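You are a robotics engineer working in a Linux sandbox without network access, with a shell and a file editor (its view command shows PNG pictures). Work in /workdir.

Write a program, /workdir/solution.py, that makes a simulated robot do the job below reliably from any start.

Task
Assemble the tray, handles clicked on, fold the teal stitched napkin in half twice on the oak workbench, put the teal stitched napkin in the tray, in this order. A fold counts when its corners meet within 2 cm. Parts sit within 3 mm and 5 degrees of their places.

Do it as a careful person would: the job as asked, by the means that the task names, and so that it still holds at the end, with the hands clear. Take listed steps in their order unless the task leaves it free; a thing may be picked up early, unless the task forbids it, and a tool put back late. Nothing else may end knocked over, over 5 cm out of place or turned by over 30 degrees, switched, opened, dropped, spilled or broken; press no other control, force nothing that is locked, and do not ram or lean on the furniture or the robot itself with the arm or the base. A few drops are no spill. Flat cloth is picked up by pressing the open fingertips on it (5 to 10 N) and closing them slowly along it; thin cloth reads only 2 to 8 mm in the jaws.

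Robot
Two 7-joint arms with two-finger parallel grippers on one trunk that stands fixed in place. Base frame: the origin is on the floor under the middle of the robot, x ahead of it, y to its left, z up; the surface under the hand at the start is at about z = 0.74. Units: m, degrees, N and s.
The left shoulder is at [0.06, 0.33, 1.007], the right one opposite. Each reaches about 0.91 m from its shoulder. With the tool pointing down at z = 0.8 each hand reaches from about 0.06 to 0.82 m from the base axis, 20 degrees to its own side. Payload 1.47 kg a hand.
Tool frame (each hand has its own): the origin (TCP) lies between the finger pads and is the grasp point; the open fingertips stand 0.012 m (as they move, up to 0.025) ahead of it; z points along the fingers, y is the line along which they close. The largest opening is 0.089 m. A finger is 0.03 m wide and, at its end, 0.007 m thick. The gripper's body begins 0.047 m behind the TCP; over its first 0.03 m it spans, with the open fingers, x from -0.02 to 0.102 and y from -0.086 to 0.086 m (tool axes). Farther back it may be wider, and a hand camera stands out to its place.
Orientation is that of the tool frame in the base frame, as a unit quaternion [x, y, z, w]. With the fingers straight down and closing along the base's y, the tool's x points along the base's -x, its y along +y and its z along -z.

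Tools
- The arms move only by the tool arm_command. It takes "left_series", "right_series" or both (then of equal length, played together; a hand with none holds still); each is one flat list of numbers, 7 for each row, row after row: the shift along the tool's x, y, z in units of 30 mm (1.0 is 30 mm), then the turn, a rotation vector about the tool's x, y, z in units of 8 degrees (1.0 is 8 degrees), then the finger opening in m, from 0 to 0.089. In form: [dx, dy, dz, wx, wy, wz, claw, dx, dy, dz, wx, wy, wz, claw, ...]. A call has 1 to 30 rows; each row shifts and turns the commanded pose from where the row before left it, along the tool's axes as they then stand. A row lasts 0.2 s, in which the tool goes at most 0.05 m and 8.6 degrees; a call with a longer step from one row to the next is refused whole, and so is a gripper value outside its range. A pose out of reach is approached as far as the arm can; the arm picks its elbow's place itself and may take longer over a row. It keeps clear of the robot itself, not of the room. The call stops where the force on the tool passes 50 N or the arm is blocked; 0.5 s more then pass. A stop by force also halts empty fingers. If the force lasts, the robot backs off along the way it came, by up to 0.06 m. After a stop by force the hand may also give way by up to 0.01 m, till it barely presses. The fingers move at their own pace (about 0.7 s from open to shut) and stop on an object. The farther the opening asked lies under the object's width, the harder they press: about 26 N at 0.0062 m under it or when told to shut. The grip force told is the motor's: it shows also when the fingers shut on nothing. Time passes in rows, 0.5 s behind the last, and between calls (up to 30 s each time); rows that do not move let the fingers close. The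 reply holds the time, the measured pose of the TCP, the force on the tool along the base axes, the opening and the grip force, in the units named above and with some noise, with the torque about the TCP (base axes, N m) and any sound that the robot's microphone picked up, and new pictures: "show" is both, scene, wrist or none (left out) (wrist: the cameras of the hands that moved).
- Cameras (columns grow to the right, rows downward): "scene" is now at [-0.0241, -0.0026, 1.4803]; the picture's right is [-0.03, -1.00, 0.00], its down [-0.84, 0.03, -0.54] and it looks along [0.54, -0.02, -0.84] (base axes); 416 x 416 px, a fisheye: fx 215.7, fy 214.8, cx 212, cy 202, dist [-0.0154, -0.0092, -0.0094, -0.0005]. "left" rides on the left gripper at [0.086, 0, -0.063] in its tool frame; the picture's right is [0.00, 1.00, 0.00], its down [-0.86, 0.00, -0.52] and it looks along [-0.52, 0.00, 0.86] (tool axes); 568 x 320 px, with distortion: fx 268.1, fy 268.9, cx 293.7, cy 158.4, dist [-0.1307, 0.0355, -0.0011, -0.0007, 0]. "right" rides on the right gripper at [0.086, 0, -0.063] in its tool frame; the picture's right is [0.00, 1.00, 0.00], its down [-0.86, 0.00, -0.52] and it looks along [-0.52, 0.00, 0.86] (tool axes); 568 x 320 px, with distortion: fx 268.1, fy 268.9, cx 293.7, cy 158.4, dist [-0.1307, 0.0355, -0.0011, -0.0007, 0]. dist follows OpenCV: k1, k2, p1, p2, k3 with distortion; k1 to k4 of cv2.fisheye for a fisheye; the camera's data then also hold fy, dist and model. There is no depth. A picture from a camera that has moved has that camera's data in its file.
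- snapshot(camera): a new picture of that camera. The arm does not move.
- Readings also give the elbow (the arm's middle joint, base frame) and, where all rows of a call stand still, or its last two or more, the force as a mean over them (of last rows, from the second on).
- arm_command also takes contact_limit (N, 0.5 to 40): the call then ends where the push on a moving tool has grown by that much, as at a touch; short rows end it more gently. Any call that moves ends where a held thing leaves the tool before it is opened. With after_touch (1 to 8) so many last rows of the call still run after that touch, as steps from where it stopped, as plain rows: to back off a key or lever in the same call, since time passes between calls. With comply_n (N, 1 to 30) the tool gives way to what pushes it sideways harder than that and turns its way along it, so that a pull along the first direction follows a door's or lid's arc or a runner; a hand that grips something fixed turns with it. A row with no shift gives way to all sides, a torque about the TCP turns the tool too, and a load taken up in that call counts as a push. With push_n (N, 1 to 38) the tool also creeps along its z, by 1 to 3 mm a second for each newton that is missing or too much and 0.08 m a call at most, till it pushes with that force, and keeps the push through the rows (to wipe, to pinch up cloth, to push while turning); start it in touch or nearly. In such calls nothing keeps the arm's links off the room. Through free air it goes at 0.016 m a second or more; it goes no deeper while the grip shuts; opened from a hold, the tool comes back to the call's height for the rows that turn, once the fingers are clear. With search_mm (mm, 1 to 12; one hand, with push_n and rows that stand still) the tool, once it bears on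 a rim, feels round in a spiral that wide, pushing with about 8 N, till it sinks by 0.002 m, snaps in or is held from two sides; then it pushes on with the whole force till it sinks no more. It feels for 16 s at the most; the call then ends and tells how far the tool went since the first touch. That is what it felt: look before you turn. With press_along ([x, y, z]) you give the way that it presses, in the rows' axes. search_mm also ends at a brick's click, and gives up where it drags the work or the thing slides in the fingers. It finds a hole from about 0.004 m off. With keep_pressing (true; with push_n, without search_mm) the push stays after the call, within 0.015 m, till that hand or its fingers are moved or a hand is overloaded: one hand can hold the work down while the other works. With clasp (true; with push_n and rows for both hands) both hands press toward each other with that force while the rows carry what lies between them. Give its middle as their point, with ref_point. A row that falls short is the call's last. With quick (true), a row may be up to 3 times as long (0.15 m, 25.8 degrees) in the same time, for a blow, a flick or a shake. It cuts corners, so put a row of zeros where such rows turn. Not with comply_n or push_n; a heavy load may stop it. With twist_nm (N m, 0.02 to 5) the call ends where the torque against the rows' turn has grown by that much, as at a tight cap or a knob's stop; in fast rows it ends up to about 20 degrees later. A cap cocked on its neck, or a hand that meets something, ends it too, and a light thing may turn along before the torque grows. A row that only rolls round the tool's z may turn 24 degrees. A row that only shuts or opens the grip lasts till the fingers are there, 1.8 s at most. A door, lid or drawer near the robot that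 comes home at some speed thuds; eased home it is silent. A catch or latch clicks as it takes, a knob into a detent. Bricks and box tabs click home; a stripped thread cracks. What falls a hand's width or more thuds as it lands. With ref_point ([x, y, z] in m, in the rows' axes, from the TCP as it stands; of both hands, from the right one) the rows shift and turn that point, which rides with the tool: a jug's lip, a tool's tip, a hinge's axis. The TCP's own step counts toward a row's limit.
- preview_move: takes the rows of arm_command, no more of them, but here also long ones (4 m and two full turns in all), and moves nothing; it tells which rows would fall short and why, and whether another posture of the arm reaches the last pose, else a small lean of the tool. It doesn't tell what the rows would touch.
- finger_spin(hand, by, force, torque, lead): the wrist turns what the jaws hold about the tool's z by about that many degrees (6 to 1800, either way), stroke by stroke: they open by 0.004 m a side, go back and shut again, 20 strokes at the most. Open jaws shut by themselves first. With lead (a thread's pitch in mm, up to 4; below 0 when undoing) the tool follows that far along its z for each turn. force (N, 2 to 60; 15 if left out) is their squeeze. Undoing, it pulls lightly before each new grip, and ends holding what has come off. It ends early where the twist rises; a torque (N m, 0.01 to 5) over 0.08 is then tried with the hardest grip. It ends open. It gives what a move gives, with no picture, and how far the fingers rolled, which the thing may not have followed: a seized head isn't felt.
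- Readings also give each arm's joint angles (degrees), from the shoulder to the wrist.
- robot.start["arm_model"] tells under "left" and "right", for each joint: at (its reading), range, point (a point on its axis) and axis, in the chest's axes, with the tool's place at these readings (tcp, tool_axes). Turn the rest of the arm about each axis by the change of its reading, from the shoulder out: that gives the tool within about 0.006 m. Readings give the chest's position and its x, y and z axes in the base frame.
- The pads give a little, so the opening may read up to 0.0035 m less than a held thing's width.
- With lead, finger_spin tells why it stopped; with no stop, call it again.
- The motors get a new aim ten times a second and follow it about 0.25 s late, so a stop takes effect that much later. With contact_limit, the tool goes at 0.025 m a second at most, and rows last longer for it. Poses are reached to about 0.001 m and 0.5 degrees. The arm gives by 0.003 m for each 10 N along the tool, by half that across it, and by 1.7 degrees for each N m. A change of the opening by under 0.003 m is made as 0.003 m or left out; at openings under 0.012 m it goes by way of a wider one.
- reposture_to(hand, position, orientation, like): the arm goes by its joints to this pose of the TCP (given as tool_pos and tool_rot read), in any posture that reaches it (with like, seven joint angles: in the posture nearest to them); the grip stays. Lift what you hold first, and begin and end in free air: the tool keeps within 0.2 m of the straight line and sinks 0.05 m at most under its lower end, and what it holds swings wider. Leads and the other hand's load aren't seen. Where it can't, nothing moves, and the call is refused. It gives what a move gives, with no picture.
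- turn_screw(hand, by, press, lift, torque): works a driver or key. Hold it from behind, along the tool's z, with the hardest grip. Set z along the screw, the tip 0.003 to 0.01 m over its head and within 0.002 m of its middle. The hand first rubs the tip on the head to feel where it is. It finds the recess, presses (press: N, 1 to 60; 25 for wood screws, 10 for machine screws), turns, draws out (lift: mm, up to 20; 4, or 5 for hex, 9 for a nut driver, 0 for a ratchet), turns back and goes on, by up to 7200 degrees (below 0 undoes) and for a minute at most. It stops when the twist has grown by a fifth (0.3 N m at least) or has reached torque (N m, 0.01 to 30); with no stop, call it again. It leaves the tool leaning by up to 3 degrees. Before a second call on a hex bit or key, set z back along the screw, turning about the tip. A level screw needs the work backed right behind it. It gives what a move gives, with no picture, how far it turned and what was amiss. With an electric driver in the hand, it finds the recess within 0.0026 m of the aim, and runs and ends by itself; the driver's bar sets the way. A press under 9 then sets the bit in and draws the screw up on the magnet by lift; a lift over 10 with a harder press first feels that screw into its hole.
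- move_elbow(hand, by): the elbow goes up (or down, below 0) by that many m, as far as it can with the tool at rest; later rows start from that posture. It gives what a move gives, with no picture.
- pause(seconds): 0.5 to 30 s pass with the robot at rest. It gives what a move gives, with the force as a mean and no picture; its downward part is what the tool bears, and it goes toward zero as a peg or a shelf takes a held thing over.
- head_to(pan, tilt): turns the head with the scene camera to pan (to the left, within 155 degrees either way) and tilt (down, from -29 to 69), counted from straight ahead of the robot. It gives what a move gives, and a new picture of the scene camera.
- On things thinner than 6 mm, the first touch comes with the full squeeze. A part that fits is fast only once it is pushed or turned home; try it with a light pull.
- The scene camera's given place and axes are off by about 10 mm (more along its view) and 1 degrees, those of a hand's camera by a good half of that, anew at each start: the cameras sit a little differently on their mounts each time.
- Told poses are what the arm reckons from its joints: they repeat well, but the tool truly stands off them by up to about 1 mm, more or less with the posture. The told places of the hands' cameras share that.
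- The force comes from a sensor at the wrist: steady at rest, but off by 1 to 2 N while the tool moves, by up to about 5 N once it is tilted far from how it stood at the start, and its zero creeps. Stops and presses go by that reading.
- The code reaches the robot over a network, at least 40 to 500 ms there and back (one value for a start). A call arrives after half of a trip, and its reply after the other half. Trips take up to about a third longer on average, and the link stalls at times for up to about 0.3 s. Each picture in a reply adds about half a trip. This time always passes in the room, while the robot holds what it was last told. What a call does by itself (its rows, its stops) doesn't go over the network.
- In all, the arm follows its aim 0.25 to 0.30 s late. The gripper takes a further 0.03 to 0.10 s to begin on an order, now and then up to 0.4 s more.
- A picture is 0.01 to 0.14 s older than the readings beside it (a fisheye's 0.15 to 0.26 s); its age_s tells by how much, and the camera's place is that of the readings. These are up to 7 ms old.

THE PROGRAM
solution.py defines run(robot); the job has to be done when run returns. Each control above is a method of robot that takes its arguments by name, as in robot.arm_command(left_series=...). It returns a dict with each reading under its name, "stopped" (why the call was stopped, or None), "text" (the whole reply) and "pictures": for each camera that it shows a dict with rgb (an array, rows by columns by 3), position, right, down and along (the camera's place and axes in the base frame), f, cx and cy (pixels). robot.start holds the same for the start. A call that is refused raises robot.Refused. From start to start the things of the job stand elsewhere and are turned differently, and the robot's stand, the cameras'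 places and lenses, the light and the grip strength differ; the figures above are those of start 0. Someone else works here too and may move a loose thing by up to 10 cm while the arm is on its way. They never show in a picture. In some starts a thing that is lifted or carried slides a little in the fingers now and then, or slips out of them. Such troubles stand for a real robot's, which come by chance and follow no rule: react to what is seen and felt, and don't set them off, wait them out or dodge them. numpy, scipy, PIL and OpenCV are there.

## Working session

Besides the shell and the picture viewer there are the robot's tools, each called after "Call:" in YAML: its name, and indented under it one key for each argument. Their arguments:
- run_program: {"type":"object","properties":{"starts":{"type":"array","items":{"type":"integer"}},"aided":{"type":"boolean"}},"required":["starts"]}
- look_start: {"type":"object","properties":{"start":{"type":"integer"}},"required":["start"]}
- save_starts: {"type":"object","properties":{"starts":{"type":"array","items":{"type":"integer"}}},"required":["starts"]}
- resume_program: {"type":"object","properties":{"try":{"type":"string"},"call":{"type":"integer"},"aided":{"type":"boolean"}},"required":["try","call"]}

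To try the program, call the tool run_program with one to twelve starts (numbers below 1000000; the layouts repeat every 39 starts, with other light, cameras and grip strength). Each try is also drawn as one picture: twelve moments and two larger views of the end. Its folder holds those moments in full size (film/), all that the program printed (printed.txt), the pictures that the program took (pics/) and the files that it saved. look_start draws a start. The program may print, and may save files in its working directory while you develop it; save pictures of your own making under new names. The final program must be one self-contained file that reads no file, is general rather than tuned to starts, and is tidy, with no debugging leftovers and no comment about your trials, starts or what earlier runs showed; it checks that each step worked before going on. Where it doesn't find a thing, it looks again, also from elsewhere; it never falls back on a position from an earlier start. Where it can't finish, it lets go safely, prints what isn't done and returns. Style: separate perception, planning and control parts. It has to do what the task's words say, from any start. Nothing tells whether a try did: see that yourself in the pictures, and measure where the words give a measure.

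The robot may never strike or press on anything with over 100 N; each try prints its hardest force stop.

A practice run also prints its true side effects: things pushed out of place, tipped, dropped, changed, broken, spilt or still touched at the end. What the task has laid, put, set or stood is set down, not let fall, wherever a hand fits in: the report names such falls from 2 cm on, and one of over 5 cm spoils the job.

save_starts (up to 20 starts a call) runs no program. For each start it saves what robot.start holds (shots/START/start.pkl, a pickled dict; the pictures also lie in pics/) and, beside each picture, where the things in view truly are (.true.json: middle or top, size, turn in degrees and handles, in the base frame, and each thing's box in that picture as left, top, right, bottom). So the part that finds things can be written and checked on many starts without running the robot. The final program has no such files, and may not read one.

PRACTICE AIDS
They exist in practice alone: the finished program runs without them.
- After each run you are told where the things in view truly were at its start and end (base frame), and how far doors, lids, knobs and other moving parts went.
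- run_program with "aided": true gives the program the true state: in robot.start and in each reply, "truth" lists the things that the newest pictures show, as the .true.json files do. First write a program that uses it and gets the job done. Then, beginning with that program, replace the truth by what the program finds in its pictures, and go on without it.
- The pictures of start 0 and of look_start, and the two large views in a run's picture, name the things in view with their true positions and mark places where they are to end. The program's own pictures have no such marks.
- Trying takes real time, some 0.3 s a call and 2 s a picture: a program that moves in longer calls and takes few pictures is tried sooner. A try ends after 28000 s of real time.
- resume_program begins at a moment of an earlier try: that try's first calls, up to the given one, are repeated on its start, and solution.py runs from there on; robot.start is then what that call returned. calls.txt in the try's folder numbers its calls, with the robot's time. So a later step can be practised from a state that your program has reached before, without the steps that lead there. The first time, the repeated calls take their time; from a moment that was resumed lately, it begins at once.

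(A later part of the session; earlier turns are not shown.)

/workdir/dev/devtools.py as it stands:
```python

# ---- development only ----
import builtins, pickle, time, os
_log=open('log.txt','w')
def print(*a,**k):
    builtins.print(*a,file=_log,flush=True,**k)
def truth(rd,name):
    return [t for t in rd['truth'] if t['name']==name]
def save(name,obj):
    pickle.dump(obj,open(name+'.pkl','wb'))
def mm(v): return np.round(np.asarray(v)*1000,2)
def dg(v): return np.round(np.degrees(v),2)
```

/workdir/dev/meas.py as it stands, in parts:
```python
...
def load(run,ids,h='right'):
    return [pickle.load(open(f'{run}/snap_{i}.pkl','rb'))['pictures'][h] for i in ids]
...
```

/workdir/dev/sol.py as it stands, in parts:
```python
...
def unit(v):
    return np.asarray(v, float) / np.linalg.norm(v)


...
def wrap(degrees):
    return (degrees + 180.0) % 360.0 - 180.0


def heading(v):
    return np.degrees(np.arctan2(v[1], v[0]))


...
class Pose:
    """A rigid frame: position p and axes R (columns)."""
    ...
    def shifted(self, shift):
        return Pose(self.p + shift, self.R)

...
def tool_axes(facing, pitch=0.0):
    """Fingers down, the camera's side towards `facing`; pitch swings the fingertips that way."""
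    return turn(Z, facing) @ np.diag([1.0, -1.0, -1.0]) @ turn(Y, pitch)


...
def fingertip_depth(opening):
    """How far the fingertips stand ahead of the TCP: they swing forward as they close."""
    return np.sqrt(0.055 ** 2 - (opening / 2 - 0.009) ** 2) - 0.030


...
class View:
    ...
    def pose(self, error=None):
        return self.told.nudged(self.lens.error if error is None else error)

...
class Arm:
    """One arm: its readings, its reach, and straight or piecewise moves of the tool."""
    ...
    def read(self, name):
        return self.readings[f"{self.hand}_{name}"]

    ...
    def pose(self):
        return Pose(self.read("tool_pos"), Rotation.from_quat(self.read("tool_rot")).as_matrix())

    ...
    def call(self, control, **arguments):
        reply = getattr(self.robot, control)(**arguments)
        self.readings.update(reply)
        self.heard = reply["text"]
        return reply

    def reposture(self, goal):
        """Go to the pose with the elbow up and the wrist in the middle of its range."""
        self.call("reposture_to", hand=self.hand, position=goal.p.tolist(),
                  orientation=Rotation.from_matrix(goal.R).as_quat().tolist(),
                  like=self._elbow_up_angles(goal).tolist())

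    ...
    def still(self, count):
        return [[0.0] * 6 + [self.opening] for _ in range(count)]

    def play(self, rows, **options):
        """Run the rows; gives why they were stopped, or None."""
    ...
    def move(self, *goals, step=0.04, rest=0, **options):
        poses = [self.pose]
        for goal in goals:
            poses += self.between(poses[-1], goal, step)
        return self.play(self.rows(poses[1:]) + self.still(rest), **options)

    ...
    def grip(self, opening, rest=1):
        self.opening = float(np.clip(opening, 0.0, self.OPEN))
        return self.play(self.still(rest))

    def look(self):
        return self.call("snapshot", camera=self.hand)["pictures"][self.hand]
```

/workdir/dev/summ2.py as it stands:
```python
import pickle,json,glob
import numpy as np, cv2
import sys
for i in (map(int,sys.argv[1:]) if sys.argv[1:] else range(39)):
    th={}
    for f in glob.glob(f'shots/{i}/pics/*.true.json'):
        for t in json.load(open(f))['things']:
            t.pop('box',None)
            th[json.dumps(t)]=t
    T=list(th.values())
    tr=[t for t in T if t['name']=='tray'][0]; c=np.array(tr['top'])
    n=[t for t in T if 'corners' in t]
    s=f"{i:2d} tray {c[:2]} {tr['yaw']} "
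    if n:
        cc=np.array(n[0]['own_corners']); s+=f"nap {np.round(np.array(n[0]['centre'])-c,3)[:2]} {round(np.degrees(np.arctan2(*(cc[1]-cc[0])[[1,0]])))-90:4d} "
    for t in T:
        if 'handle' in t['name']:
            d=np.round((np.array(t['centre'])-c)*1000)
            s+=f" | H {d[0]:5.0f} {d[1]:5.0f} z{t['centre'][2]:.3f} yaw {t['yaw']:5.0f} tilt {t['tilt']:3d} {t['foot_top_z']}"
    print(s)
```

```bash
cd /workdir && cat runs/011_start0/log.txt; ls runs/011_start0 runs/011_start0/pics runs/011_start0/film; tail -30 runs/011_start0/calls.txt; cat dev/x_h1.py; cat runs/010_start0/log.txt
```

```text
  go None [-0.2  0.   0.5] [0.0, 0.0, 0.1] [-43.4, 5.6, 14.1, 131.3, -2.1, 43.2, -27.7] ['left_tool_pos: [0.4003, 0.4998, 1.0003]', 'left_tool_rot: [0.976, 0.216, -0.002, 0.001]', 'left_force: [-0.1, 0.6, 0.1]', 'left_ft_torque: [-0.08, -0.01, 0.0]', 'left_grip_width: 0.0887', 'left_finger_force: 0.0', 'left_joint angles: [-25.6, -18.2, -0.9, 129.8, -0.2, 68.6, -1.3]', 'left_elbow: [0.0221, 0.313, 1.3019]', 'chest position: [-0.0002, -0.0001, 1.0071]', 'chest axes: [[1.0, 0.0, 0.0], [0.0, 1.0, 0.0], [0.0, 0.0, 1.0]]', 'head pan, tilt: [-1.9, 57.1]']
  go None [0.6  0.14 1.39] [0.1, -0.2, 0.4] [-15.9, 22.7, 17.5, 135.7, -84.6, 78.1, 157.0] ['left_tool_pos: [0.4002, 0.4998, 1.0003]', 'left_tool_rot: [0.976, 0.216, -0.001, 0.001]', 'left_force: [-0.1, 0.3, 0.0]', 'left_ft_torque: [-0.05, -0.01, 0.0]', 'left_grip_width: 0.0887', 'left_finger_force: 0.0', 'left_joint angles: [-25.6, -18.2, -0.9, 129.9, -0.3, 68.6, -1.3]', 'left_elbow: [0.0221, 0.313, 1.3019]', 'chest position: [-0.0002, -0.0001, 1.0071]', 'chest axes: [[1.0, 0.0, 0.0], [0.0, 1.0, 0.0], [0.0, 0.0, 1.0]]', 'head pan, tilt: [-1.9, 57.1]']
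  go None [-0.8   0.54 -1.11] [0.0, 0.0, 0.3] [-14.6, 31.8, 15.6, 132.8, -87.5, 78.2, 163.1] ['left_tool_pos: [0.4003, 0.4999, 1.0003]', 'left_tool_rot: [0.976, 0.216, -0.001, 0.001]', 'left_force: [0.0, 0.4, 0.5]', 'left_ft_torque: [-0.06, 0.0, 0.0]', 'left_grip_width: 0.0887', 'left_finger_force: 0.0', 'left_joint angles: [-25.6, -18.2, -0.9, 129.9, -0.2, 68.6, -1.3]', 'left_elbow: [0.0221, 0.313, 1.3019]', 'chest position: [-0.0001, -0.0001, 1.0071]', 'chest axes: [[1.0, 0.0, -0.0001], [0.0, 1.0, 0.0], [0.0001, 0.0, 1.0]]', 'head pan, tilt: [-1.9, 57.1]']
  go None [ 0.3  -0.46  0.29] [0.2, -0.2, 0.1] [-14.4, 33.5, 15.2, 132.0, -88.2, 78.1, 163.9] ['left_tool_pos: [0.4003, 0.4998, 1.0003]', 'left_tool_rot: [0.976, 0.216, -0.002, 0.001]', 'left_force: [-0.1, 0.3, 0.4]', 'left_ft_torque: [-0.05, -0.01, 0.0]', 'left_grip_width: 0.0887', 'left_finger_force: 0.0', 'left_joint angles: [-25.6, -18.2, -0.9, 129.8, -0.2, 68.6, -1.3]', 'left_elbow: [0.0221, 0.313, 1.3019]', 'chest position: [-0.0002, -0.0001, 1.0071]', 'chest axes: [[1.0, 0.0, 0.0], [0.0, 1.0, 0.0], [0.0, 0.0, 1.0]]', 'head pan, tilt: [-1.9, 57.1]']
e [([0.463, -0.347, 0.748], -151.0, 101, [0.736, 0.76])] [0.4493, -0.5335, 0.7636] 0.0
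  go None [-0.2   0.54 -0.21] [-0.2, -0.3, 0.3] [-14.6, 26.3, 16.0, 134.8, -85.9, 77.9, 159.6] ['left_tool_pos: [0.4003, 0.4998, 1.0003]', 'left_tool_rot: [0.976, 0.216, -0.002, 0.001]', 'left_force: [-0.2, 0.2, 0.5]', 'left_ft_torque: [-0.02, -0.03, 0.0]', 'left_grip_width: 0.0887', 'left_finger_force: 0.2', 'left_joint angles: [-25.5, -18.2, -0.9, 129.8, -0.2, 68.6, -1.3]', 'left_elbow: [0.0221, 0.313, 1.3019]', 'chest position: [-0.0002, -0.0001, 1.0071]', 'chest axes: [[1.0, 0.0, 0.0], [0.0, 1.0, 0.0], [0.0, 0.0, 1.0]]', 'head pan, tilt: [-1.9, 57.1]']
  go None [ 0.2  -0.03  0.14] [-0.2, 0.1, 0.4] [-67.3, 28.4, 29.0, 114.5, 8.8, 57.9, 45.2] ['left_tool_pos: [0.4004, 0.4996, 1.0003]', 'left_tool_rot: [0.976, 0.216, -0.002, 0.001]', 'left_force: [0.0, 0.2, 0.6]', 'left_ft_torque: [-0.02, 0.01, 0.0]', 'left_grip_width: 0.0887', 'left_finger_force: 0.1', 'left_joint angles: [-25.5, -18.2, -0.9, 129.8, -0.2, 68.6, -1.3]', 'left_elbow: [0.0221, 0.313, 1.3019]', 'chest position: [-0.0002, -0.0001, 1.0071]', 'chest axes: [[1.0, 0.0, 0.0], [0.0, 1.0, 0.0], [0.0, 0.0, 1.0]]', 'head pan, tilt: [-1.9, 57.1]']
  go None [ 0.6  -0.43  1.44] [-0.2, 0.5, 3.5] [-66.3, 31.8, 27.8, 114.1, 8.0, 55.5, 44.3] ['left_tool_pos: [0.4002, 0.4999, 1.0003]', 'left_tool_rot: [0.976, 0.216, -0.001, 0.001]', 'left_force: [-0.5, 0.2, 0.4]', 'left_ft_torque: [-0.04, -0.06, 0.0]', 'left_grip_width: 0.0887', 'left_finger_force: 0.1', 'left_joint angles: [-25.5, -18.2, -0.9, 129.8, -0.2, 68.6, -1.3]', 'left_elbow: [0.0221, 0.313, 1.3019]', 'chest position: [-0.0003, -0.0001, 1.0071]', 'chest axes: [[1.0, 0.0, 0.0001], [0.0, 1.0, 0.0], [-0.0001, 0.0, 1.0]]', 'head pan, tilt: [-1.9, 57.1]']
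f [([0.565, -0.474, 0.744], -162.0, 97, [0.738, 0.751])] [0.4509, -0.5708, 0.7685] 0.0
  go stopped in row 2 (right hand): the force on the tool changed by as muc [ 0.6  -0.43  8.44] [-0.2, 0.5, 1.0] [-66.2, 31.8, 27.7, 114.0, 8.0, 55.6, 44.4] ['left_tool_pos: [0.4003, 0.4998, 1.0003]', 'left_tool_rot: [0.976, 0.216, -0.002, 0.001]', 'left_force: [-0.1, 0.2, 0.3]', 'left_ft_torque: [-0.04, -0.01, 0.0]', 'left_grip_width: 0.0887', 'left_finger_force: 0.2', 'left_joint angles: [-25.5, -18.2, -0.9, 129.8, -0.2, 68.6, -1.3]', 'left_elbow: [0.0221, 0.313, 1.3019]', 'chest position: [-0.0002, -0.0001, 1.0071]', 'chest axes: [[1.0, 0.0, 0.0], [0.0, 1.0, 0.0], [0.0, 0.0, 1.0]]', 'head pan, tilt: [-1.9, 57.1]']
g [([0.565, -0.474, 0.744], -162.0, 97, [0.738, 0.751])] [0.4509, -0.5708, 0.7685] 0.0
  go None [0.3  0.47 0.94] [-0.3, 0.3, 0.1] [-67.0, 24.7, 28.7, 113.5, 10.4, 62.3, 44.8] ['left_tool_pos: [0.4003, 0.4998, 1.0003]', 'left_tool_rot: [0.976, 0.216, -0.002, 0.001]', 'left_force: [-0.6, 0.2, 0.1]', 'left_ft_torque: [-0.03, -0.08, 0.0]', 'left_grip_width: 0.0887', 'left_finger_force: 0.1', 'left_joint angles: [-25.5, -18.2, -0.9, 129.8, -0.2, 68.6, -1.3]', 'left_elbow: [0.0221, 0.313, 1.3019]', 'chest position: [-0.0002, -0.0001, 1.0071]', 'chest axes: [[1.0, 0.0, 0.0], [0.0, 1.0, 0.0], [0.0, 0.0, 1.0]]', 'head pan, tilt: [-1.9, 57.1]']
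h [([0.565, -0.474, 0.744], -162.0, 97, [0.738, 0.751])] [0.4506, -0.5699, 0.824] 0.0647
  go None [ 0.9  -0.8  -0.65] [0.1, 0.0, 0.2] [-53.7, 29.9, 40.8, 113.8, -26.9, 46.0, -15.3] ['left_tool_pos: [0.4003, 0.4998, 1.0003]', 'left_tool_rot: [0.976, 0.216, -0.001, 0.001]', 'left_force: [-0.1, 0.1, 0.4]', 'left_ft_torque: [-0.02, -0.01, 0.0]', 'left_grip_width: 0.0887', 'left_finger_force: 0.1', 'left_joint angles: [-25.5, -18.2, -0.9, 129.8, -0.2, 68.6, -1.3]', 'left_elbow: [0.0221, 0.313, 1.3019]', 'chest position: [-0.0002, -0.0001, 1.0071]', 'chest axes: [[1.0, 0.0, 0.0], [0.0, 1.0, 0.0], [0.0, 0.0, 1.0]]', 'head pan, tilt: [-1.9, 57.1]']
i [([0.565, -0.474, 0.744], -162.0, 97, [0.738, 0.751])] [0.5659, -0.4738, 0.8062] 0.0348
  go None [ 1.7   1.8  10.15] [-6.8, 2.8, 20.9] [-51.2, 34.4, 37.3, 114.2, -30.4, 41.1, -13.6] ['left_tool_pos: [0.3998, 0.5002, 1.0003]', 'left_tool_rot: [0.976, 0.216, -0.001, 0.001]', 'left_force: [-0.3, 0.4, 0.4]', 'left_ft_torque: [-0.06, -0.04, 0.0]', 'left_grip_width: 0.0887', 'left_finger_force: 0.0', 'left_joint angles: [-25.5, -18.2, -0.9, 129.8, -0.2, 68.6, -1.3]', 'left_elbow: [0.0221, 0.313, 1.3019]', 'chest position: [-0.0007, 0.0002, 1.0071]', 'chest axes: [[1.0, 0.0, 0.0005], [0.0, 1.0, -0.0004], [-0.0005, 0.0004, 1.0]]', 'head pan, tilt: [-1.9, 57.1]']
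j [([0.567, -0.472, 0.745], -162.0, 99, [0.737, 0.753])] [0.5676, -0.4728, 0.7692] 0.0304
  go stopped in row 2 (right hand): the held thing left the tool; the comma [ -3.5    0.9  -13.95] [-0.3, 0.1, -0.3] [-55.2, 27.2, 42.6, 114.7, -25.4, 47.5, -15.8] ['left_tool_pos: [0.4004, 0.4998, 1.0003]', 'left_tool_rot: [0.976, 0.216, -0.002, 0.001]', 'left_force: [0.1, -0.1, 0.4]', 'left_ft_torque: [0.01, 0.01, 0.0]', 'left_grip_width: 0.0887', 'left_finger_force: 0.2', 'left_joint angles: [-25.5, -18.2, -1.0, 129.8, -0.2, 68.6, -1.4]', 'left_elbow: [0.0221, 0.313, 1.3019]', 'chest position: [-0.0001, -0.0002, 1.0071]', 'chest axes: [[1.0, 0.0, -0.0001], [0.0, 1.0, 0.0001], [0.0001, -0.0001, 1.0]]', 'head pan, tilt: [-1.9, 57.1]']
  go None [ 1.1  -0.8   0.35] [-0.2, 0.0, 0.3] [12.3, 50.4, 38.6, 71.5, -31.2, 68.5, 51.7] ['left_tool_pos: [0.4003, 0.4997, 1.0003]', 'left_tool_rot: [0.976, 0.216, -0.002, 0.001]', 'left_force: [0.0, 0.4, 0.4]', 'left_ft_torque: [-0.05, 0.02, 0.01]', 'left_grip_width: 0.0887', 'left_finger_force: 0.0', 'left_joint angles: [-25.5, -18.2, -0.9, 129.8, -0.2, 68.6, -1.3]', 'left_elbow: [0.0221, 0.313, 1.3019]', 'chest position: [-0.0002, -0.0001, 1.0071]', 'chest axes: [[1.0, 0.0, 0.0], [0.0, 1.0, 0.0], [0.0, 0.0, 1.0]]', 'head pan, tilt: [-1.9, 57.1]']
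  go None [-0.3   1.2   0.35] [-0.2, 0.1, 0.1] [12.5, 51.7, 37.7, 73.1, -31.9, 65.5, 52.5] ['left_tool_pos: [0.4003, 0.4998, 1.0003]', 'left_tool_rot: [0.976, 0.216, -0.002, 0.001]', 'left_force: [-0.2, 0.4, 0.2]', 'left_mean force: [-0.17, 0.32, 0.24]', 'left_ft_torque: [-0.06, -0.02, 0.0]', 'left_grip_width: 0.0887', 'left_finger_force: 0.0', 'left_joint angles: [-25.5, -18.2, -0.9, 129.8, -0.2, 68.6, -1.3]', 'left_elbow: [0.0221, 0.313, 1.3019]', 'chest position: [-0.0002, -0.0001, 1.0071]', 'chest axes: [[1.0, 0.0, 0.0], [0.0, 1.0, 0.0], [0.0, 0.0, 1.0]]', 'head pan, tilt: [-1.9, 57.1]']
k [([0.463, -0.347, 0.748], -151.0, 101, [0.736, 0.76])] [0.588, 0.0612, 0.8272] 0.0
  go stopped in row 13 (right hand): the force on the tool changed by as mu [0.1  0.4  7.65] [0.0, -0.3, 0.9] [12.8, 52.9, 36.7, 73.9, -32.3, 63.3, 52.7] ['left_tool_pos: [0.4003, 0.4998, 1.0003]', 'left_tool_rot: [0.976, 0.216, -0.002, 0.001]', 'left_force: [-0.4, 0.1, 0.1]', 'left_ft_torque: [-0.02, -0.04, 0.0]', 'left_grip_width: 0.0887', 'left_finger_force: 0.0', 'left_joint angles: [-25.5, -18.2, -0.9, 129.8, -0.2, 68.6, -1.3]', 'left_elbow: [0.0221, 0.313, 1.3019]', 'chest position: [-0.0002, -0.0001, 1.0071]', 'chest axes: [[1.0, 0.0, 0.0], [0.0, 1.0, 0.0], [0.0, 0.0, 1.0]]', 'head pan, tilt: [-1.9, 57.1]']
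l [([0.463, -0.347, 0.748], -151.0, 101, [0.736, 0.76])] [0.5884, 0.0604, 0.8085] 0.0
  go stopped in row 6 (right hand): the force on the tool changed by as muc [ 0.    0.6  11.55] [-0.2, -0.7, 1.6] [12.8, 52.9, 36.5, 74.0, -31.9, 63.2, 52.7] ['left_tool_pos: [0.4002, 0.4998, 1.0003]', 'left_tool_rot: [0.976, 0.216, -0.002, 0.001]', 'left_force: [-0.2, -0.2, 0.2]', 'left_ft_torque: [0.04, -0.01, 0.0]', 'left_grip_width: 0.0887', 'left_finger_force: 0.0', 'left_joint angles: [-25.5, -18.2, -0.9, 129.8, -0.2, 68.6, -1.3]', 'left_elbow: [0.0221, 0.313, 1.3019]', 'chest position: [-0.0002, -0.0001, 1.0071]', 'chest axes: [[1.0, 0.0, 0.0], [0.0, 1.0, 0.0], [0.0, 0.0, 1.0]]', 'head pan, tilt: [-1.9, 57.1]']
m [([0.463, -0.347, 0.748], -151.0, 101, [0.736, 0.76])] [0.5883, 0.0606, 0.8084] 0.0
  go stopped in row 6 (right hand): the force on the tool changed by as muc [ 0.    1.   11.55] [0.0, -0.7, 1.6] [13.1, 52.8, 36.2, 73.8, -31.8, 63.2, 52.6] ['left_tool_pos: [0.4003, 0.4998, 1.0003]', 'left_tool_rot: [0.976, 0.216, -0.002, 0.001]', 'left_force: [-0.2, 0.1, 0.2]', 'left_ft_torque: [-0.02, -0.02, 0.0]', 'left_grip_width: 0.0887', 'left_finger_force: 0.1', 'left_joint angles: [-25.5, -18.2, -0.9, 129.8, -0.2, 68.6, -1.3]', 'left_elbow: [0.0221, 0.313, 1.3019]', 'chest position: [-0.0002, -0.0001, 1.0071]', 'chest axes: [[1.0, 0.0, 0.0], [0.0, 1.0, 0.0], [0.0, 0.0, 1.0]]', 'head pan, tilt: [-1.9, 57.1]']
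n [([0.463, -0.347, 0.748], -151.0, 101, [0.736, 0.76])] [0.5883, 0.061, 0.8084] 0.0
  go None [1.1  0.2  0.45] [-0.2, -0.1, 0.0] [13.3, 49.6, 37.0, 71.2, -29.5, 68.6, 51.1] ['left_tool_pos: [0.4003, 0.4998, 1.0003]', 'left_tool_rot: [0.976, 0.216, -0.002, 0.001]', 'left_force: [-0.2, -0.1, 0.4]', 'left_ft_torque: [0.02, -0.02, 0.0]', 'left_grip_width: 0.0887', 'left_finger_force: 0.2', 'left_joint angles: [-25.5, -18.2, -0.9, 129.8, -0.2, 68.6, -1.3]', 'left_elbow: [0.0221, 0.313, 1.3019]', 'chest position: [-0.0002, -0.0001, 1.0071]', 'chest axes: [[1.0, 0.0, 0.0], [0.0, 1.0, 0.0], [0.0, 0.0, 1.0]]', 'head pan, tilt: [-1.9, 57.1]']
o [([0.463, -0.347, 0.748], -151.0, 101, [0.736, 0.76])] [0.5894, 0.0602, 0.8553] 0.0348
p [([0.463, -0.347, 0.748], -151.0, 101, [0.736, 0.76])] [0.5877, 0.0108, 0.816] 0.0348
runs/011_start0:
calls.txt
e.pkl
f.pkl
film
film.png
g.pkl
h.pkl
i.pkl
j.pkl
k.pkl
l.pkl
log.txt
m.pkl
n.pkl
o.pkl
p.pkl
pics
printed.txt
solution.py

runs/011_start0/film:
00_96s.png
01_103s.png
02_109s.png
03_117s.png
04_123s.png
05_130s.png
06_130s.png
07_139s.png
08_148s.png
09_155s.png
10_165s.png
11_165s.png

runs/011_start0/pics:
099_right.json
099_right.png
107_right.json
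107_right.png
112_right.json
112_right.png
114_right.json
114_right.png
117_right.json
117_right.png
120_right.json
120_right.png
123_right.json
123_right.png
128_right.json
128_right.png
130_right.json
130_right.png
133_right.json
133_right.png
135_right.json
135_right.png
138_right.json
138_right.png
141_right.json
141_right.png
85 124.7 s snapshot
86 125.6 s arm_command
87 129.4 s arm_command
88 130.5 s arm_command
89 130.5 s snapshot
90 131.7 s arm_command
91 131.8 s snapshot
92 133.1 s arm_command
93 134.3 s arm_command
94 134.4 s snapshot
95 138.7 s arm_command
96 138.8 s snapshot
97 140.7 s arm_command
98 142.1 s arm_command
99 142.2 s snapshot
100 143.2 s arm_command
101 147.5 s arm_command
102 149.8 s arm_command
103 149.8 s snapshot
104 153.2 s arm_command
105 153.3 s snapshot
106 155.4 s arm_command
107 155.4 s snapshot
108 157.6 s arm_command
109 157.7 s snapshot
110 159.0 s arm_command
111 160.3 s arm_command
112 160.3 s snapshot
113 164.7 s arm_command
114 164.7 s snapshot
def run(robot):
    rd=dict(robot.start); rd.setdefault('arm_model',pickle.load(open('/workdir/shots/0/start.pkl','rb'))['arm_model'])
    R=Arm(robot,'right',rd); L=Arm(robot,'left',rd)
    def hs(): return [(t['centre'],t['yaw'],t['tilt'],t['foot_top_z']) for t in rd['truth'] if 'handle' in t['name']]
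    def snap(n,A=R): 
        p=A.look(); save(n,p); print(n,hs(),R.read('tool_pos'),R.width)
    def go(g,**k):
        s=R.move(g,**k); print('  go',s and s[:70],mm(R.pose.p-g.p),R.read('force'),R.read('joint angles'))
    def aim(A,target,dist,facing,pitch):
        M=tool_axes(facing,pitch); A.move(Pose(target-M@np.array([-0.52,0,0.855])*dist-M@np.array([0.086,0,-0.063]),M),rest=3)
    H=Pose([0.738,-0.335,0.7438],turn(Z,-130)@turn(X,97))   # z toward the bail
    print(H.R[:,2])
    R.opening=0.065
    go(Pose([0.6,-0.3,0.9],tool_axes(0)))
    # plain vertical pick, stage it
    tip=fingertip_depth(0.044)
    g=Pose(H([0,0,-0.010])*[1,1,0]+[0,0,0.741+tip],tool_axes(140))
    go(g.shifted(Z*0.05),rest=2); snap('a'); go(g,rest=1); R.grip(0,2); snap('b')
    go(g.shifted(Z*0.07)); 
    s=Pose([0.45,-0.55,g.p[2]],tool_axes(90))
    go(s.shifted(Z*0.07)); go(s,rest=1); R.grip(0.065); go(s.shifted(Z*0.04),rest=2); snap('c')
    # the bail now points to +y; pick with the tool leaning back over the bail, camera up
    pitch=60; A=tool_axes(-90,pitch); c=np.array([0.45,-0.55,0.7412])
    corner=A@np.array([-0.015,0,tip])
    g=Pose(c+[0,0.002,0]-corner,A)
    go(Pose([0.45,-0.55,0.85],tool_axes(0))); go(g.shifted(Z*0.06),rest=2); snap('d'); go(g.shifted(Z*0.01)); go(g,rest=1); R.grip(0,2); snap('e')
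    go(g.shifted(Z*0.06)); 
    up=g.shifted(Z*0.06).turned(X,97,c+[0,0,0.06]); go(up,rest=2); snap('f')
[-0.76033446  0.63799637 -0.12186934]
  go None [-0.4  0.8 -1. ] [-0.2, 0.1, 0.0] [-7.6, 17.6, 11.9, 106.3, -4.0, 56.7, 5.8]
  go None [ 0.4  -0.72  0.86] [0.1, 0.2, 0.1] [-16.3, 57.4, 28.4, 60.3, -25.7, 68.1, -129.8]
a [([0.738, -0.337, 0.744], -130.0, 97, [0.738, 0.751]), ([0.463, -0.347, 0.748], -151.0, 101, [0.736, 0.76])] [0.746, -0.3421, 0.8153] 0.0647
  go None [ 0.1   0.28 -0.34] [-0.2, 0.0, 0.2] [-16.1, 61.0, 27.1, 62.2, -26.9, 62.4, -128.9]
b [([0.738, -0.335, 0.744], -130.0, 97, [0.738, 0.751]), ([0.463, -0.347, 0.748], -151.0, 101, [0.736, 0.76])] [0.7462, -0.341, 0.7641] 0.0441
  go None [-0.9   1.78  0.36] [-0.1, 0.5, -0.3] [-16.1, 55.5, 28.4, 60.2, -25.0, 69.7, -129.9]
  go None [ 0.8  -2.2  -1.44] [0.0, 0.3, -0.3] [-55.2, 8.7, 25.7, 131.6, -5.6, 40.6, -115.8]
  go None [ 0.3   0.4  -0.04] [-0.1, 0.2, 0.0] [-52.3, 18.5, 22.0, 133.3, -13.3, 30.0, -109.9]
  go None [ 0.2  -0.7   0.66] [0.0, -0.1, 0.0] [-53.8, 12.5, 24.2, 132.6, -8.7, 36.5, -113.3]
c [([0.449, -0.541, 0.744], 180.0, 97, [0.738, 0.751]), ([0.463, -0.347, 0.748], -151.0, 101, [0.736, 0.76])] [0.4502, -0.5507, 0.8051] 0.0653
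  go None [-0.3 -0.1  0. ] [0.0, 0.1, -0.1] [-44.6, 5.7, 15.2, 131.3, -2.2, 43.1, -27.7]
  go None [ 0.1   0.5  -0.21] [0.0, -0.1, 0.2] [-21.6, 15.8, 18.3, 137.8, -81.3, 65.8, 149.8]
d [([0.449, -0.541, 0.744], 180.0, 97, [0.738, 0.751]), ([0.463, -0.347, 0.748], -151.0, 101, [0.736, 0.76])] [0.4501, -0.5347, 0.8257] 0.0653
  go None [ 0.3  -0.7  -0.11] [0.2, 0.1, -0.1] [-20.0, 25.3, 16.4, 135.1, -86.0, 67.0, 157.0]
  go None [-0.3   0.2  -0.11] [-0.1, -0.3, 0.2] [-19.9, 26.8, 16.1, 134.6, -86.5, 66.6, 157.8]
e [([0.448, -0.541, 0.744], 179.0, 96, [0.738, 0.751]), ([0.463, -0.347, 0.748], -151.0, 101, [0.736, 0.76])] [0.4498, -0.5351, 0.7659] 0.0441
  go None [-0.3   0.1   0.19] [0.1, -0.3, 0.1] [-20.6, 15.7, 17.3, 137.9, -81.2, 65.7, 150.0]
  go None [ 0.3   0.03 -0.38] [0.0, 0.3, 0.1] [-63.3, 31.9, 21.7, 105.2, 16.2, 71.5, 39.2]
f [([0.45, -0.555, 0.81], 180.0, 1, [0.792, 0.828]), ([0.463, -0.347, 0.748], -151.0, 101, [0.736, 0.76])] [0.4503, -0.5763, 0.8125] 0.0441
```

View /workdir/runs/011_start0/film.png

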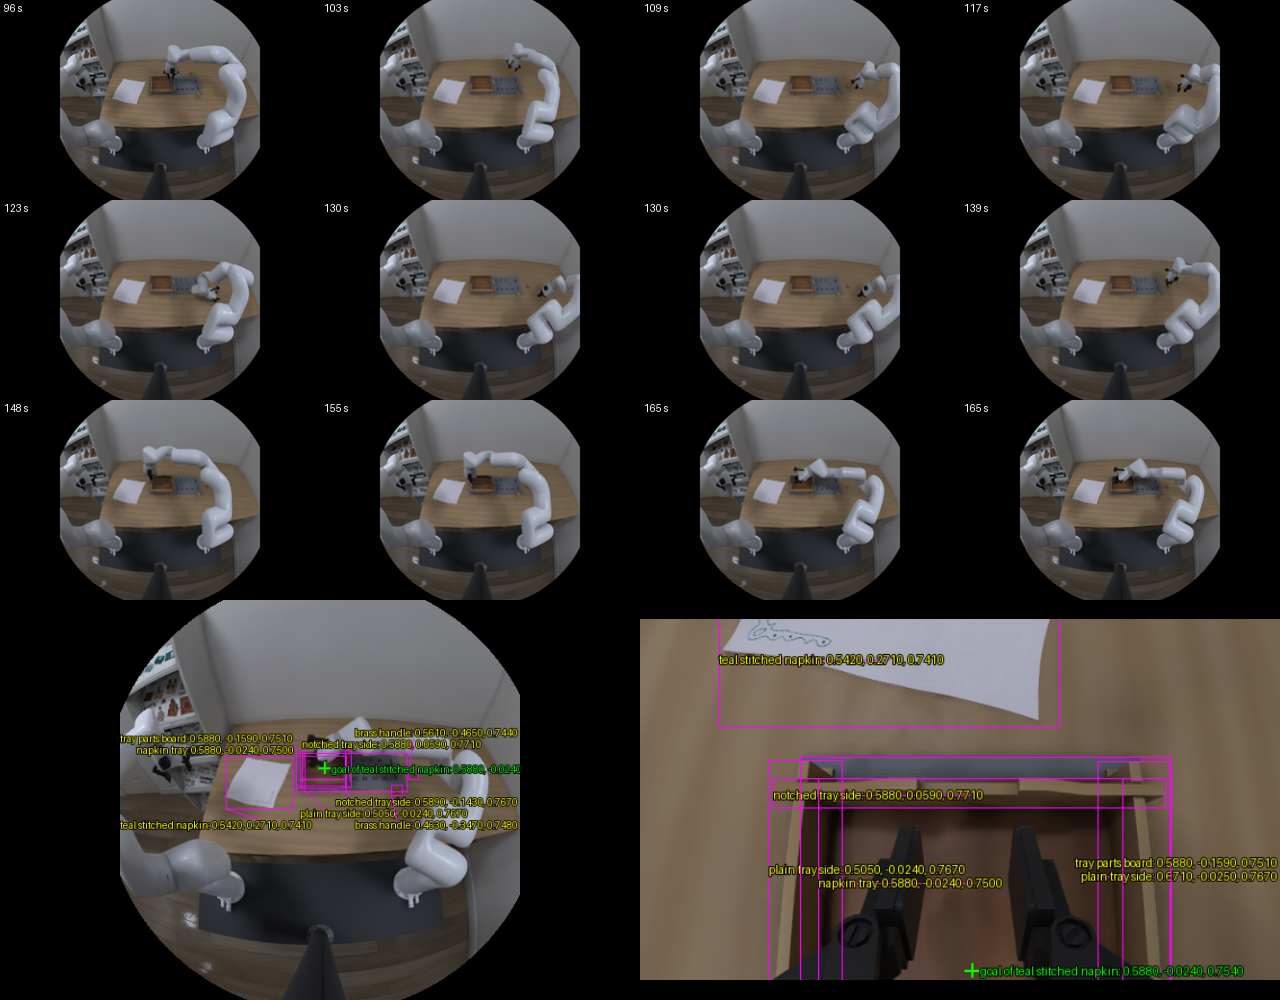

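```bash
cd /workdir && python3 -c "
import cv2,numpy as np,glob
fs=sorted(glob.glob('runs/011_start0/film/*.png'))[2:7]
ims=[]
for f in fs:
    im=cv2.imread(f); print(f,im.shape)
    h,w=im.shape[:2]
    c=im[int(h*.28):int(h*.62),int(w*.55):]
    ims.append(cv2.resize(c,None,fx=2.2*416/w,fy=2.2*416/w,interpolation=cv2.INTER_CUBIC))
ims.append(ims[0]*0)
cv2.imwrite('dev/v.png',np.vstack([np.hstack(ims[:3]),np.hstack(ims[3:])]))
"; sed -n 68,86p runs/011_start0/calls.txt
```

```text
runs/011_start0/film/02_109s.png (400, 640, 3)
runs/011_start0/film/03_117s.png (400, 640, 3)
runs/011_start0/film/04_123s.png (400, 640, 3)
runs/011_start0/film/05_130s.png (400, 640, 3)
runs/011_start0/film/06_130s.png (400, 640, 3)
68 97.5 s arm_command
69 102.8 s arm_command
70 102.8 s snapshot
71 104.2 s arm_command
72 105.6 s arm_command
73 105.7 s snapshot
74 106.8 s arm_command
75 109.1 s arm_command
76 110.3 s arm_command
77 111.8 s arm_command
78 113.2 s arm_command
79 113.3 s snapshot
80 117.0 s arm_command
81 121.1 s arm_command
82 122.1 s arm_command
83 123.2 s arm_command
84 124.6 s arm_command
85 124.7 s snapshot
86 125.6 s arm_command
```

View /workdir/dev/v.png

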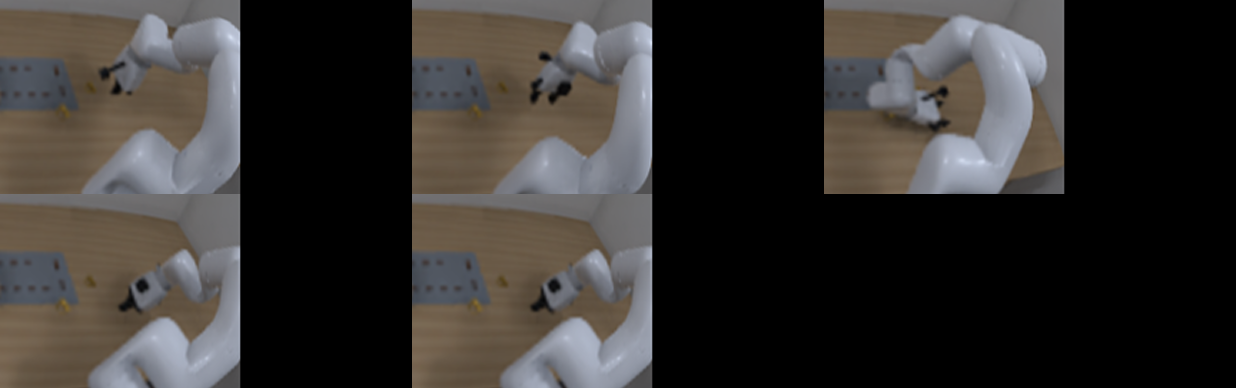

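```bash
cd /workdir && python3 - <<'E'
import json,glob
for f in sorted(glob.glob('shots/0/pics/*scene*.true.json'))[:1]:
    d=json.load(open(f))
    for t in (d if isinstance(d,list) else d.get('things',d)): print(t)
E
python3 dev/summ2.py 2>/dev/null | cut -c1-230 | head -42
```

```text
{'name': 'notched tray side', 'centre': [0.588, -0.17, 0.767], 'size': [0.196, 0.006, 0.042], 'yaw': 0.0, 'tilt': 0, 'foot_top_z': [0.746, 0.788], 'box': [240, 155, 248, 194]}
{'name': 'plain tray side', 'centre': [0.588, -0.216, 0.763], 'size': [0.196, 0.006, 0.034], 'yaw': 0.0, 'tilt': 0, 'foot_top_z': [0.746, 0.78], 'box': [249, 155, 258, 194]}
{'name': 'notched tray side', 'centre': [0.588, -0.262, 0.767], 'size': [0.196, 0.006, 0.042], 'yaw': 0.0, 'tilt': 0, 'foot_top_z': [0.746, 0.788], 'box': [259, 155, 270, 194]}
{'name': 'plain tray side', 'centre': [0.588, -0.308, 0.763], 'size': [0.196, 0.006, 0.034], 'yaw': 0.0, 'tilt': 0, 'foot_top_z': [0.746, 0.78], 'box': [268, 156, 279, 194]}
{'name': 'brass handle', 'centre': [0.738, -0.337, 0.744], 'size': [0.044, 0.01, 0.036], 'yaw': -130.0, 'tilt': 97, 'foot_top_z': [0.738, 0.751]}
{'name': 'brass handle', 'centre': [0.463, -0.348, 0.748], 'size': [0.044, 0.01, 0.036], 'yaw': -152.0, 'tilt': 101, 'foot_top_z': [0.736, 0.76], 'box': [282, 193, 293, 203]}
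{'name': 'teal stitched napkin', 'centre': [0.542, 0.271, 0.741], 'corners': [[0.395, 0.182, 0.743], [0.634, 0.118, 0.741], [0.694, 0.354, 0.742], [0.456, 0.418, 0.741]], 'top_z': 0.743, 'own_corners': [[0.634, 0.118, 0.741], [0.694, 0.354, 0.742], [0.456, 0.418, 0.741], [0.395, 0.182, 0.743]], 'lies_open': 1.0, 'box': [110, 163, 179, 217]}
{'name': 'oak workbench', 'top': [0.598, -0.34, 0.74], 'size': [1.69, 0.79], 'yaw': -90.0}
{'name': 'tray', 'top': [0.588, -0.025, 0.754], 'size': [0.16, 0.16], 'yaw': -90.0}
{'name': 'tray parts board', 'centre': [0.588, -0.16, 0.751], 'size': [0.5, 0.22, 0.022], 'yaw': -90.0, 'tilt': 0, 'foot_top_z': [0.74, 0.762], 'box': [183, 157, 298, 199]}
{'name': 'napkin tray', 'centre': [0.588, -0.025, 0.75], 'size': [0.196, 0.196, 0.008], 'yaw': -90.0, 'tilt': 0, 'foot_top_z': [0.746, 0.754], 'box': [187, 160, 235, 195]}
 0 tray [ 0.588 -0.025] -90.0 nap [-0.046  0.296]  -14  | H   150  -312 z0.744 yaw  -130 tilt  97 [0.738, 0.751] | H  -125  -323 z0.748 yaw  -152 tilt 101 [0.736, 0.76]
 1 tray [ 0.588 -0.025] -90.0 nap [0.032 0.314]  -19  | H    48   -94 z0.758 yaw  -125 tilt  97 [0.751, 0.765] | H    -8  -359 z0.750 yaw    47 tilt  97 [0.744, 0.757]
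 2 tray [ 0.638 -0.125] -90.0 nap [0.023 0.303]   22  | H    92  -320 z0.750 yaw    35 tilt  97 [0.744, 0.757] | H   -80  -337 z0.750 yaw    84 tilt  97 [0.744, 0.757]
 3 tray [ 0.688 -0.075] -90.0 nap [0.019 0.284]    1  | H    32  -472 z0.744 yaw    -5 tilt  97 [0.738, 0.751]
 4 tray [ 0.588 -0.025] -90.0 nap [-0.021  0.312]   22  | H    32  -405 z0.747 yaw    50 tilt 101 [0.736, 0.758] | H   -59  -375 z0.750 yaw  -177 tilt  97 [0.744, 0.757]
 5 tray [ 0.588 -0.025] -90.0 nap [-0.031  0.278]   15  | H   105  -346 z0.750 yaw    72 tilt  98 [0.743, 0.758] | H    16  -389 z0.749 yaw    12 tilt 115 [0.737, 0.761]
 6 tray [ 0.588 -0.025] -90.0 nap [-0.029  0.27 ]    0  | H    80  -343 z0.750 yaw  -106 tilt  97 [0.744, 0.757] | H   -49  -386 z0.749 yaw  -173 tilt  79 [0.74, 0.757]
 7 tray [ 0.588 -0.075] -90.0 nap [-0.029  0.284]   -8  | H    21  -102 z0.757 yaw  -108 tilt  91 [0.746, 0.769] | H  -109  -330 z0.750 yaw   -11 tilt  97 [0.743, 0.757]
 8 tray [ 0.688 -0.075] -90.0 nap [-0.025  0.299]   15  | H    59  -315 z0.750 yaw   167 tilt  97 [0.744, 0.757] | H   -95  -317 z0.750 yaw    -5 tilt  97 [0.744, 0.757]
 9 tray [ 0.638 -0.025] -90.0 nap [-0.019  0.309]   19  | H    41   -97 z0.758 yaw   -66 tilt  97 [0.751, 0.765] | H    -2  -105 z0.756 yaw   -69 tilt 103 [0.741, 0.771]
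10 tray [ 0.638 -0.125] -90.0 nap [0.042 0.287]   16  | H   100  -383 z0.750 yaw   -98 tilt  97 [0.743, 0.757] | H  -118  -391 z0.748 yaw    21 tilt 102 [0.736, 0.761]
11 tray [0.638 0.025] -90.0 nap [0.02  0.288]    8  | H   122  -410 z0.744 yaw    28 tilt  97 [0.738, 0.751] | H   -92  -366 z0.750 yaw   -95 tilt  97 [0.744, 0.757]
12 tray [ 0.688 -0.125] -90.0 nap [-0.046  0.333]  -21  | H    57  -375 z0.750 yaw  -105 tilt  97 [0.743, 0.757] | H  -121  -365 z0.748 yaw    24 tilt  93 [0.739, 0.758]
13 tray [ 0.588 -0.075] -90.0 nap [-0.011  0.31 ]   19  | H   170  -208 z0.744 yaw   -58 tilt  97 [0.738, 0.751] | H   -86  -320 z0.750 yaw  -167 tilt  97 [0.744, 0.757]
14 tray [ 0.688 -0.125] -90.0 nap [-0.014  0.3  ]   19  | H    34  -365 z0.750 yaw   109 tilt  97 [0.744, 0.757] | H   -22  -366 z0.750 yaw    20 tilt  97 [0.744, 0.757]
15 tray [ 0.688 -0.075] -90.0 nap [-0.049  0.292]    9  | H    87  -346 z0.750 yaw    64 tilt  97 [0.744, 0.757] | H  -115  -342 z0.749 yaw   170 tilt  94 [0.738, 0.76]
16 tray [ 0.688 -0.125] -90.0 nap [0.057 0.298]  -18  | H    74  -369 z0.750 yaw    -5 tilt  97 [0.744, 0.757] | H  -104  -377 z0.750 yaw  -127 tilt  97 [0.743, 0.757]
17 tray [0.638 0.025] -90.0 nap [0.007 0.298]   -7  | H    86  -372 z0.750 yaw   -95 tilt  97 [0.744, 0.757] | H   -89  -398 z0.748 yaw  -100 tilt  95 [0.738, 0.758]
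18 tray [ 0.688 -0.125] -90.0 nap [-0.036  0.314]   25  | H    63  -386 z0.750 yaw   -48 tilt 108 [0.735, 0.765] | H     2  -345 z0.750 yaw   -42 tilt  97 [0.744, 0.757]
19 tray [ 0.588 -0.025] -90.0 nap [0.045 0.3  ]   21  | H   154  -343 z0.744 yaw  -120 tilt  97 [0.738, 0.751] | H  -118  -343 z0.749 yaw  -149 tilt 103 [0.735, 0.762]
20 tray [0.638 0.025] -90.0 nap [0.023 0.342]    4  | H    56  -456 z0.744 yaw   -99 tilt  97 [0.738, 0.751] | H   -50  -475 z0.744 yaw   109 tilt  97 [0.738, 0.751]
21 tray [ 0.688 -0.025] -90.0 nap [0.048 0.278]    8  | H    44  -395 z0.749 yaw  -106 tilt  94 [0.739, 0.759] | H   -97  -398 z0.748 yaw    76 tilt 101 [0.736, 0.76]
22 tray [ 0.588 -0.175] -90.0 nap [-0.037  0.287]    3  | H    78  -312 z0.750 yaw    -1 tilt  97 [0.744, 0.757] | H   -97  -333 z0.750 yaw   -82 tilt  97 [0.743, 0.757]
23 tray [ 0.688 -0.175] -90.0 nap [0.022 0.313]    8  | H    25  -377 z0.750 yaw   174 tilt  97 [0.744, 0.757] | H   -78  -393 z0.748 yaw   -14 tilt 109 [0.736, 0.761]
24 tray [0.688 0.025] -90.0 nap [-0.064  0.303]   14  | H    49  -468 z0.744 yaw  -126 tilt  97 [0.738, 0.751] | H   -94  -170 z0.750 yaw    -5 tilt  97 [0.744, 0.757]
25 tray [ 0.588 -0.025] -90.0 nap [-0.033  0.309]  -20  | H    98  -312 z0.750 yaw   147 tilt  97 [0.743, 0.757] | H    -3  -329 z0.750 yaw   128 tilt  97 [0.744, 0.757]
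26 tray [0.688 0.025] -90.0 nap [0.014 0.31 ]    9  | H    72  -444 z0.744 yaw     0 tilt  97 [0.738, 0.751] | H   -70  -315 z0.750 yaw  -179 tilt  97 [0.744, 0.757]
27 tray [ 0.588 -0.125] -90.0 nap [0.003 0.297]   -6  | H   151  -168 z0.744 yaw   -80 tilt  97 [0.738, 0.751] | H   -59  -390 z0.749 yaw   -16 tilt 116 [0.736, 0.761]
28 tray [ 0.688 -0.075] -90.0 nap [0.017 0.317]    9  | H    86  -322 z0.750 yaw    38 tilt  97 [0.744, 0.757] | H   -76  -368 z0.750 yaw   -71 tilt  97 [0.744, 0.757]
29 tray [ 0.688 -0.075] -90.0 nap [-0.046  0.343]   10  | H    23  -169 z0.750 yaw    -4 tilt  97 [0.744, 0.757] | H   -26  -373 z0.750 yaw  -177 tilt  97 [0.744, 0.757]
30 tray [ 0.588 -0.025] -90.0 nap [0.023 0.344]    8  | H    67  -364 z0.750 yaw  -174 tilt  97 [0.744, 0.757] | H   -34  -104 z0.757 yaw   118 tilt  89 [0.746, 0.767]
31 tray [ 0.638 -0.075] -90.0 nap [0.025 0.273]    9  | H    36  -103 z0.756 yaw   -19 tilt 120 [0.742, 0.771] | H   -33  -372 z0.750 yaw    98 tilt  97 [0.744, 0.757]
32 tray [0.638 0.025] -90.0 nap [-0.057  0.294]   12  | H    40  -395 z0.748 yaw   -46 tilt 102 [0.736, 0.761] | H  -118  -327 z0.748 yaw   -77 tilt 109 [0.736, 0.761]
33 tray [ 0.638 -0.025] -90.0 nap [0.01  0.319]   23  | H    50  -213 z0.764 yaw    -4 tilt   0 [0.746, 0.782] | H   -70  -368 z0.750 yaw   -41 tilt  97 [0.744, 0.757]
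34 tray [ 0.588 -0.025] -90.0 nap [0.027 0.341]   -1  | H    60  -458 z0.744 yaw   136 tilt  97 [0.738, 0.751] | H   -58  -393 z0.748 yaw   174 tilt  82 [0.74, 0.755]
35 tray [ 0.638 -0.025] -90.0 nap [-0.065  0.274]   -8  | H    59  -372 z0.750 yaw  -126 tilt  97 [0.744, 0.757] | H    -5  -111 z0.755 yaw    35 tilt 105 [0.741, 0.768]
36 tray [ 0.588 -0.125] -90.0 nap [-0.001  0.304]   15  | H   124  -233 z0.747 yaw  -102 tilt  82 [0.74, 0.755] | H  -123  -350 z0.748 yaw  -129 tilt 101 [0.736, 0.76]
37 tray [ 0.588 -0.025] -90.0 nap [0.045 0.32 ]    6  | H    60  -394 z0.748 yaw   168 tilt  83 [0.74, 0.755] | H   -10  -402 z0.747 yaw   -51 tilt 101 [0.736, 0.759]
38 tray [ 0.588 -0.075] -90.0 nap [0.049 0.335]    7  | H    96  -454 z0.744 yaw   111 tilt  97 [0.738, 0.751] | H  -103  -329 z0.750 yaw    67 tilt  97 [0.743, 0.757]
```

```bash
cd /workdir && cat > dev/xl.py <<'E'
def setup(robot):
    rd=dict(robot.start); rd.setdefault('arm_model',pickle.load(open('/workdir/shots/0/start.pkl','rb'))['arm_model'])
    return rd,Arm(robot,'left',rd),Arm(robot,'right',rd)
def extra(A):
    return [l for l in A.heard.split('\n') if not l.startswith(('right','left','clock','stopped','chest','head'))]
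def go(A,*g,**k):
    s=A.move(*g,**k); print('  go',A.hand[0],s and s[:70],mm(A.pose.p-g[-1].p),A.read('force'),A.width,extra(A)); return s
def cam_pose(target,dist,facing,pitch):
    M=tool_axes(facing,pitch); return Pose(target-M@np.array([-0.52,0,0.855])*dist-M@np.array([0.086,0,-0.063]),M)
def nap(rd):
    t=[t for t in rd['truth'] if 'stitched' in t['name']]
    if not t: return None
    print('   nap',t[0].get('own_corners'),t[0].get('top_z'),{k:v for k,v in t[0].items() if k not in('own_corners','corners','name','box','centre','top_z')}); return np.array(t[0]['own_corners'])
def pinch(A,p,facing,op=0.04,push=7,pitch=0):
    A.opening=op
    g=Pose([p[0],p[1],0.742+fingertip_depth(op)],tool_axes(facing,pitch))
    go(A,g.shifted(Z*0.05)); go(A,g.shifted(Z*0.004))
    A.play(A.still(5),push_n=push); print('  pushed',mm(A.pose.p),A.read('force'),extra(A))
    rows=[[0]*6+[w] for w in list(np.arange(op-0.004,0.011,-0.004))+[0,0,0]]
    A.opening=0; A.play(rows,push_n=push); print('  pinched',mm(A.pose.p),A.read('force'),A.width,A.read('finger_force'),extra(A))
E
cat > dev/x_n1.py <<'E'
def run(robot):
    rd,L,R=setup(robot)
    L.reposture(Pose([0.40,0.50,1.0],tool_axes(25)))
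    R.reposture(Pose([0.45,-0.35,1.0],tool_axes(0)))
    L.call('head_to',pan=20,tilt=50); C=nap(rd)
    def sc(n): save(n,L.call('snapshot',camera='scene')['pictures']['scene']); return nap(rd)
    far=(C[0]+C[1])/2; near=(C[2]+C[3])/2; d=unit((near-far)*[1,1,0]); f=heading(d)+90
    f=wrap(2*f)/2
    pinch(L,far+d*0.025,f)
    save('w0',L.look()); 
    p0=L.pose; span=np.linalg.norm(near-far)-0.05
    arc=[p0.shifted(d*span/2*(1-np.cos(a))+Z*(0.085*np.sin(a)+0.004*a/np.pi)) for a in np.linspace(0,np.pi,13)[1:]]
    go(L,*arc[:3],step=0.02,rest=2); sc('s1'); save('w1',L.look())
    go(L,*arc[3:6],step=0.02,rest=2); sc('s2')
    go(L,*arc[6:],step=0.02,rest=2); sc('s3'); save('w3',L.look())
    L.grip(0.04,3); go(L,L.pose.shifted(Z*0.05)); sc('s4')
    go(L,cam_pose((far+3*near)/4,0.3,0,25),rest=2); save('w4',L.look()); nap(rd)
E
cat > dev/build.sh <<'E'
#!/bin/bash
# usage: build.sh [experiment.py]
cd /workdir
if [ -z "$1" ]; then cat src/*.py > solution.py; else cat src/*.py dev/devtools.py dev/xl.py "$@" > solution.py; fi
cat src/*.py > dev/sol.py
python3 -m py_compile solution.py
E
dev/build.sh dev/x_n1.py
```

```text
(no output)
```

Call:
run_program:
  starts: [0]
  aided: true

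```text
start 0: the program ran to its end; ended at 37 s after 21 calls; force stops 0; side effects: none; picture: runs/012_start0/film.png
truly, at the start (base frame, m): notched tray side middle [0.588, -0.17, 0.767], turned 0.0 degrees; plain tray side middle [0.588, -0.216, 0.763], turned 0.0 degrees; notched tray side middle [0.588, -0.262, 0.767], turned 0.0 degrees; plain tray side middle [0.588, -0.308, 0.763], turned 0.0 degrees; brass handle middle [0.738, -0.337, 0.744], turned -130.0 degrees; brass handle middle [0.463, -0.348, 0.748], turned -152.0 degrees; teal stitched napkin middle [0.542, 0.271, 0.741], its own corners [[0.634, 0.118, 0.741], [0.694, 0.354, 0.742], [0.456, 0.418, 0.741], [0.395, 0.182, 0.743]], 100% lying open; oak workbench top [0.598, -0.34, 0.74], turned -90.0 degrees; tray top [0.588, -0.025, 0.754], turned -90.0 degrees; tray parts board middle [0.588, -0.16, 0.751], turned -90.0 degrees; napkin tray middle [0.588, -0.025, 0.75], turned -90.0 degrees
truly, at the end (base frame, m): notched tray side middle [0.588, -0.17, 0.767], turned 0.0 degrees; plain tray side middle [0.588, -0.216, 0.763], turned 0.0 degrees; notched tray side middle [0.588, -0.262, 0.767], turned 0.0 degrees; plain tray side middle [0.588, -0.308, 0.763], turned 0.0 degrees; brass handle middle [0.738, -0.337, 0.744], turned -130.0 degrees; brass handle middle [0.463, -0.348, 0.748], turned -152.0 degrees; teal stitched napkin middle [0.494, 0.283, 0.744], its own corners [[0.529, 0.242, 0.751], [0.536, 0.29, 0.75], [0.476, 0.412, 0.741], [0.416, 0.175, 0.743]], 44% lying open; oak workbench top [0.598, -0.34, 0.74], turned -90.0 degrees; tray top [0.588, -0.025, 0.754], turned -90.0 degrees; tray parts board middle [0.588, -0.16, 0.751], turned -90.0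 degrees; napkin tray middle [0.588, -0.025, 0.75], turned -90.0 degrees
```

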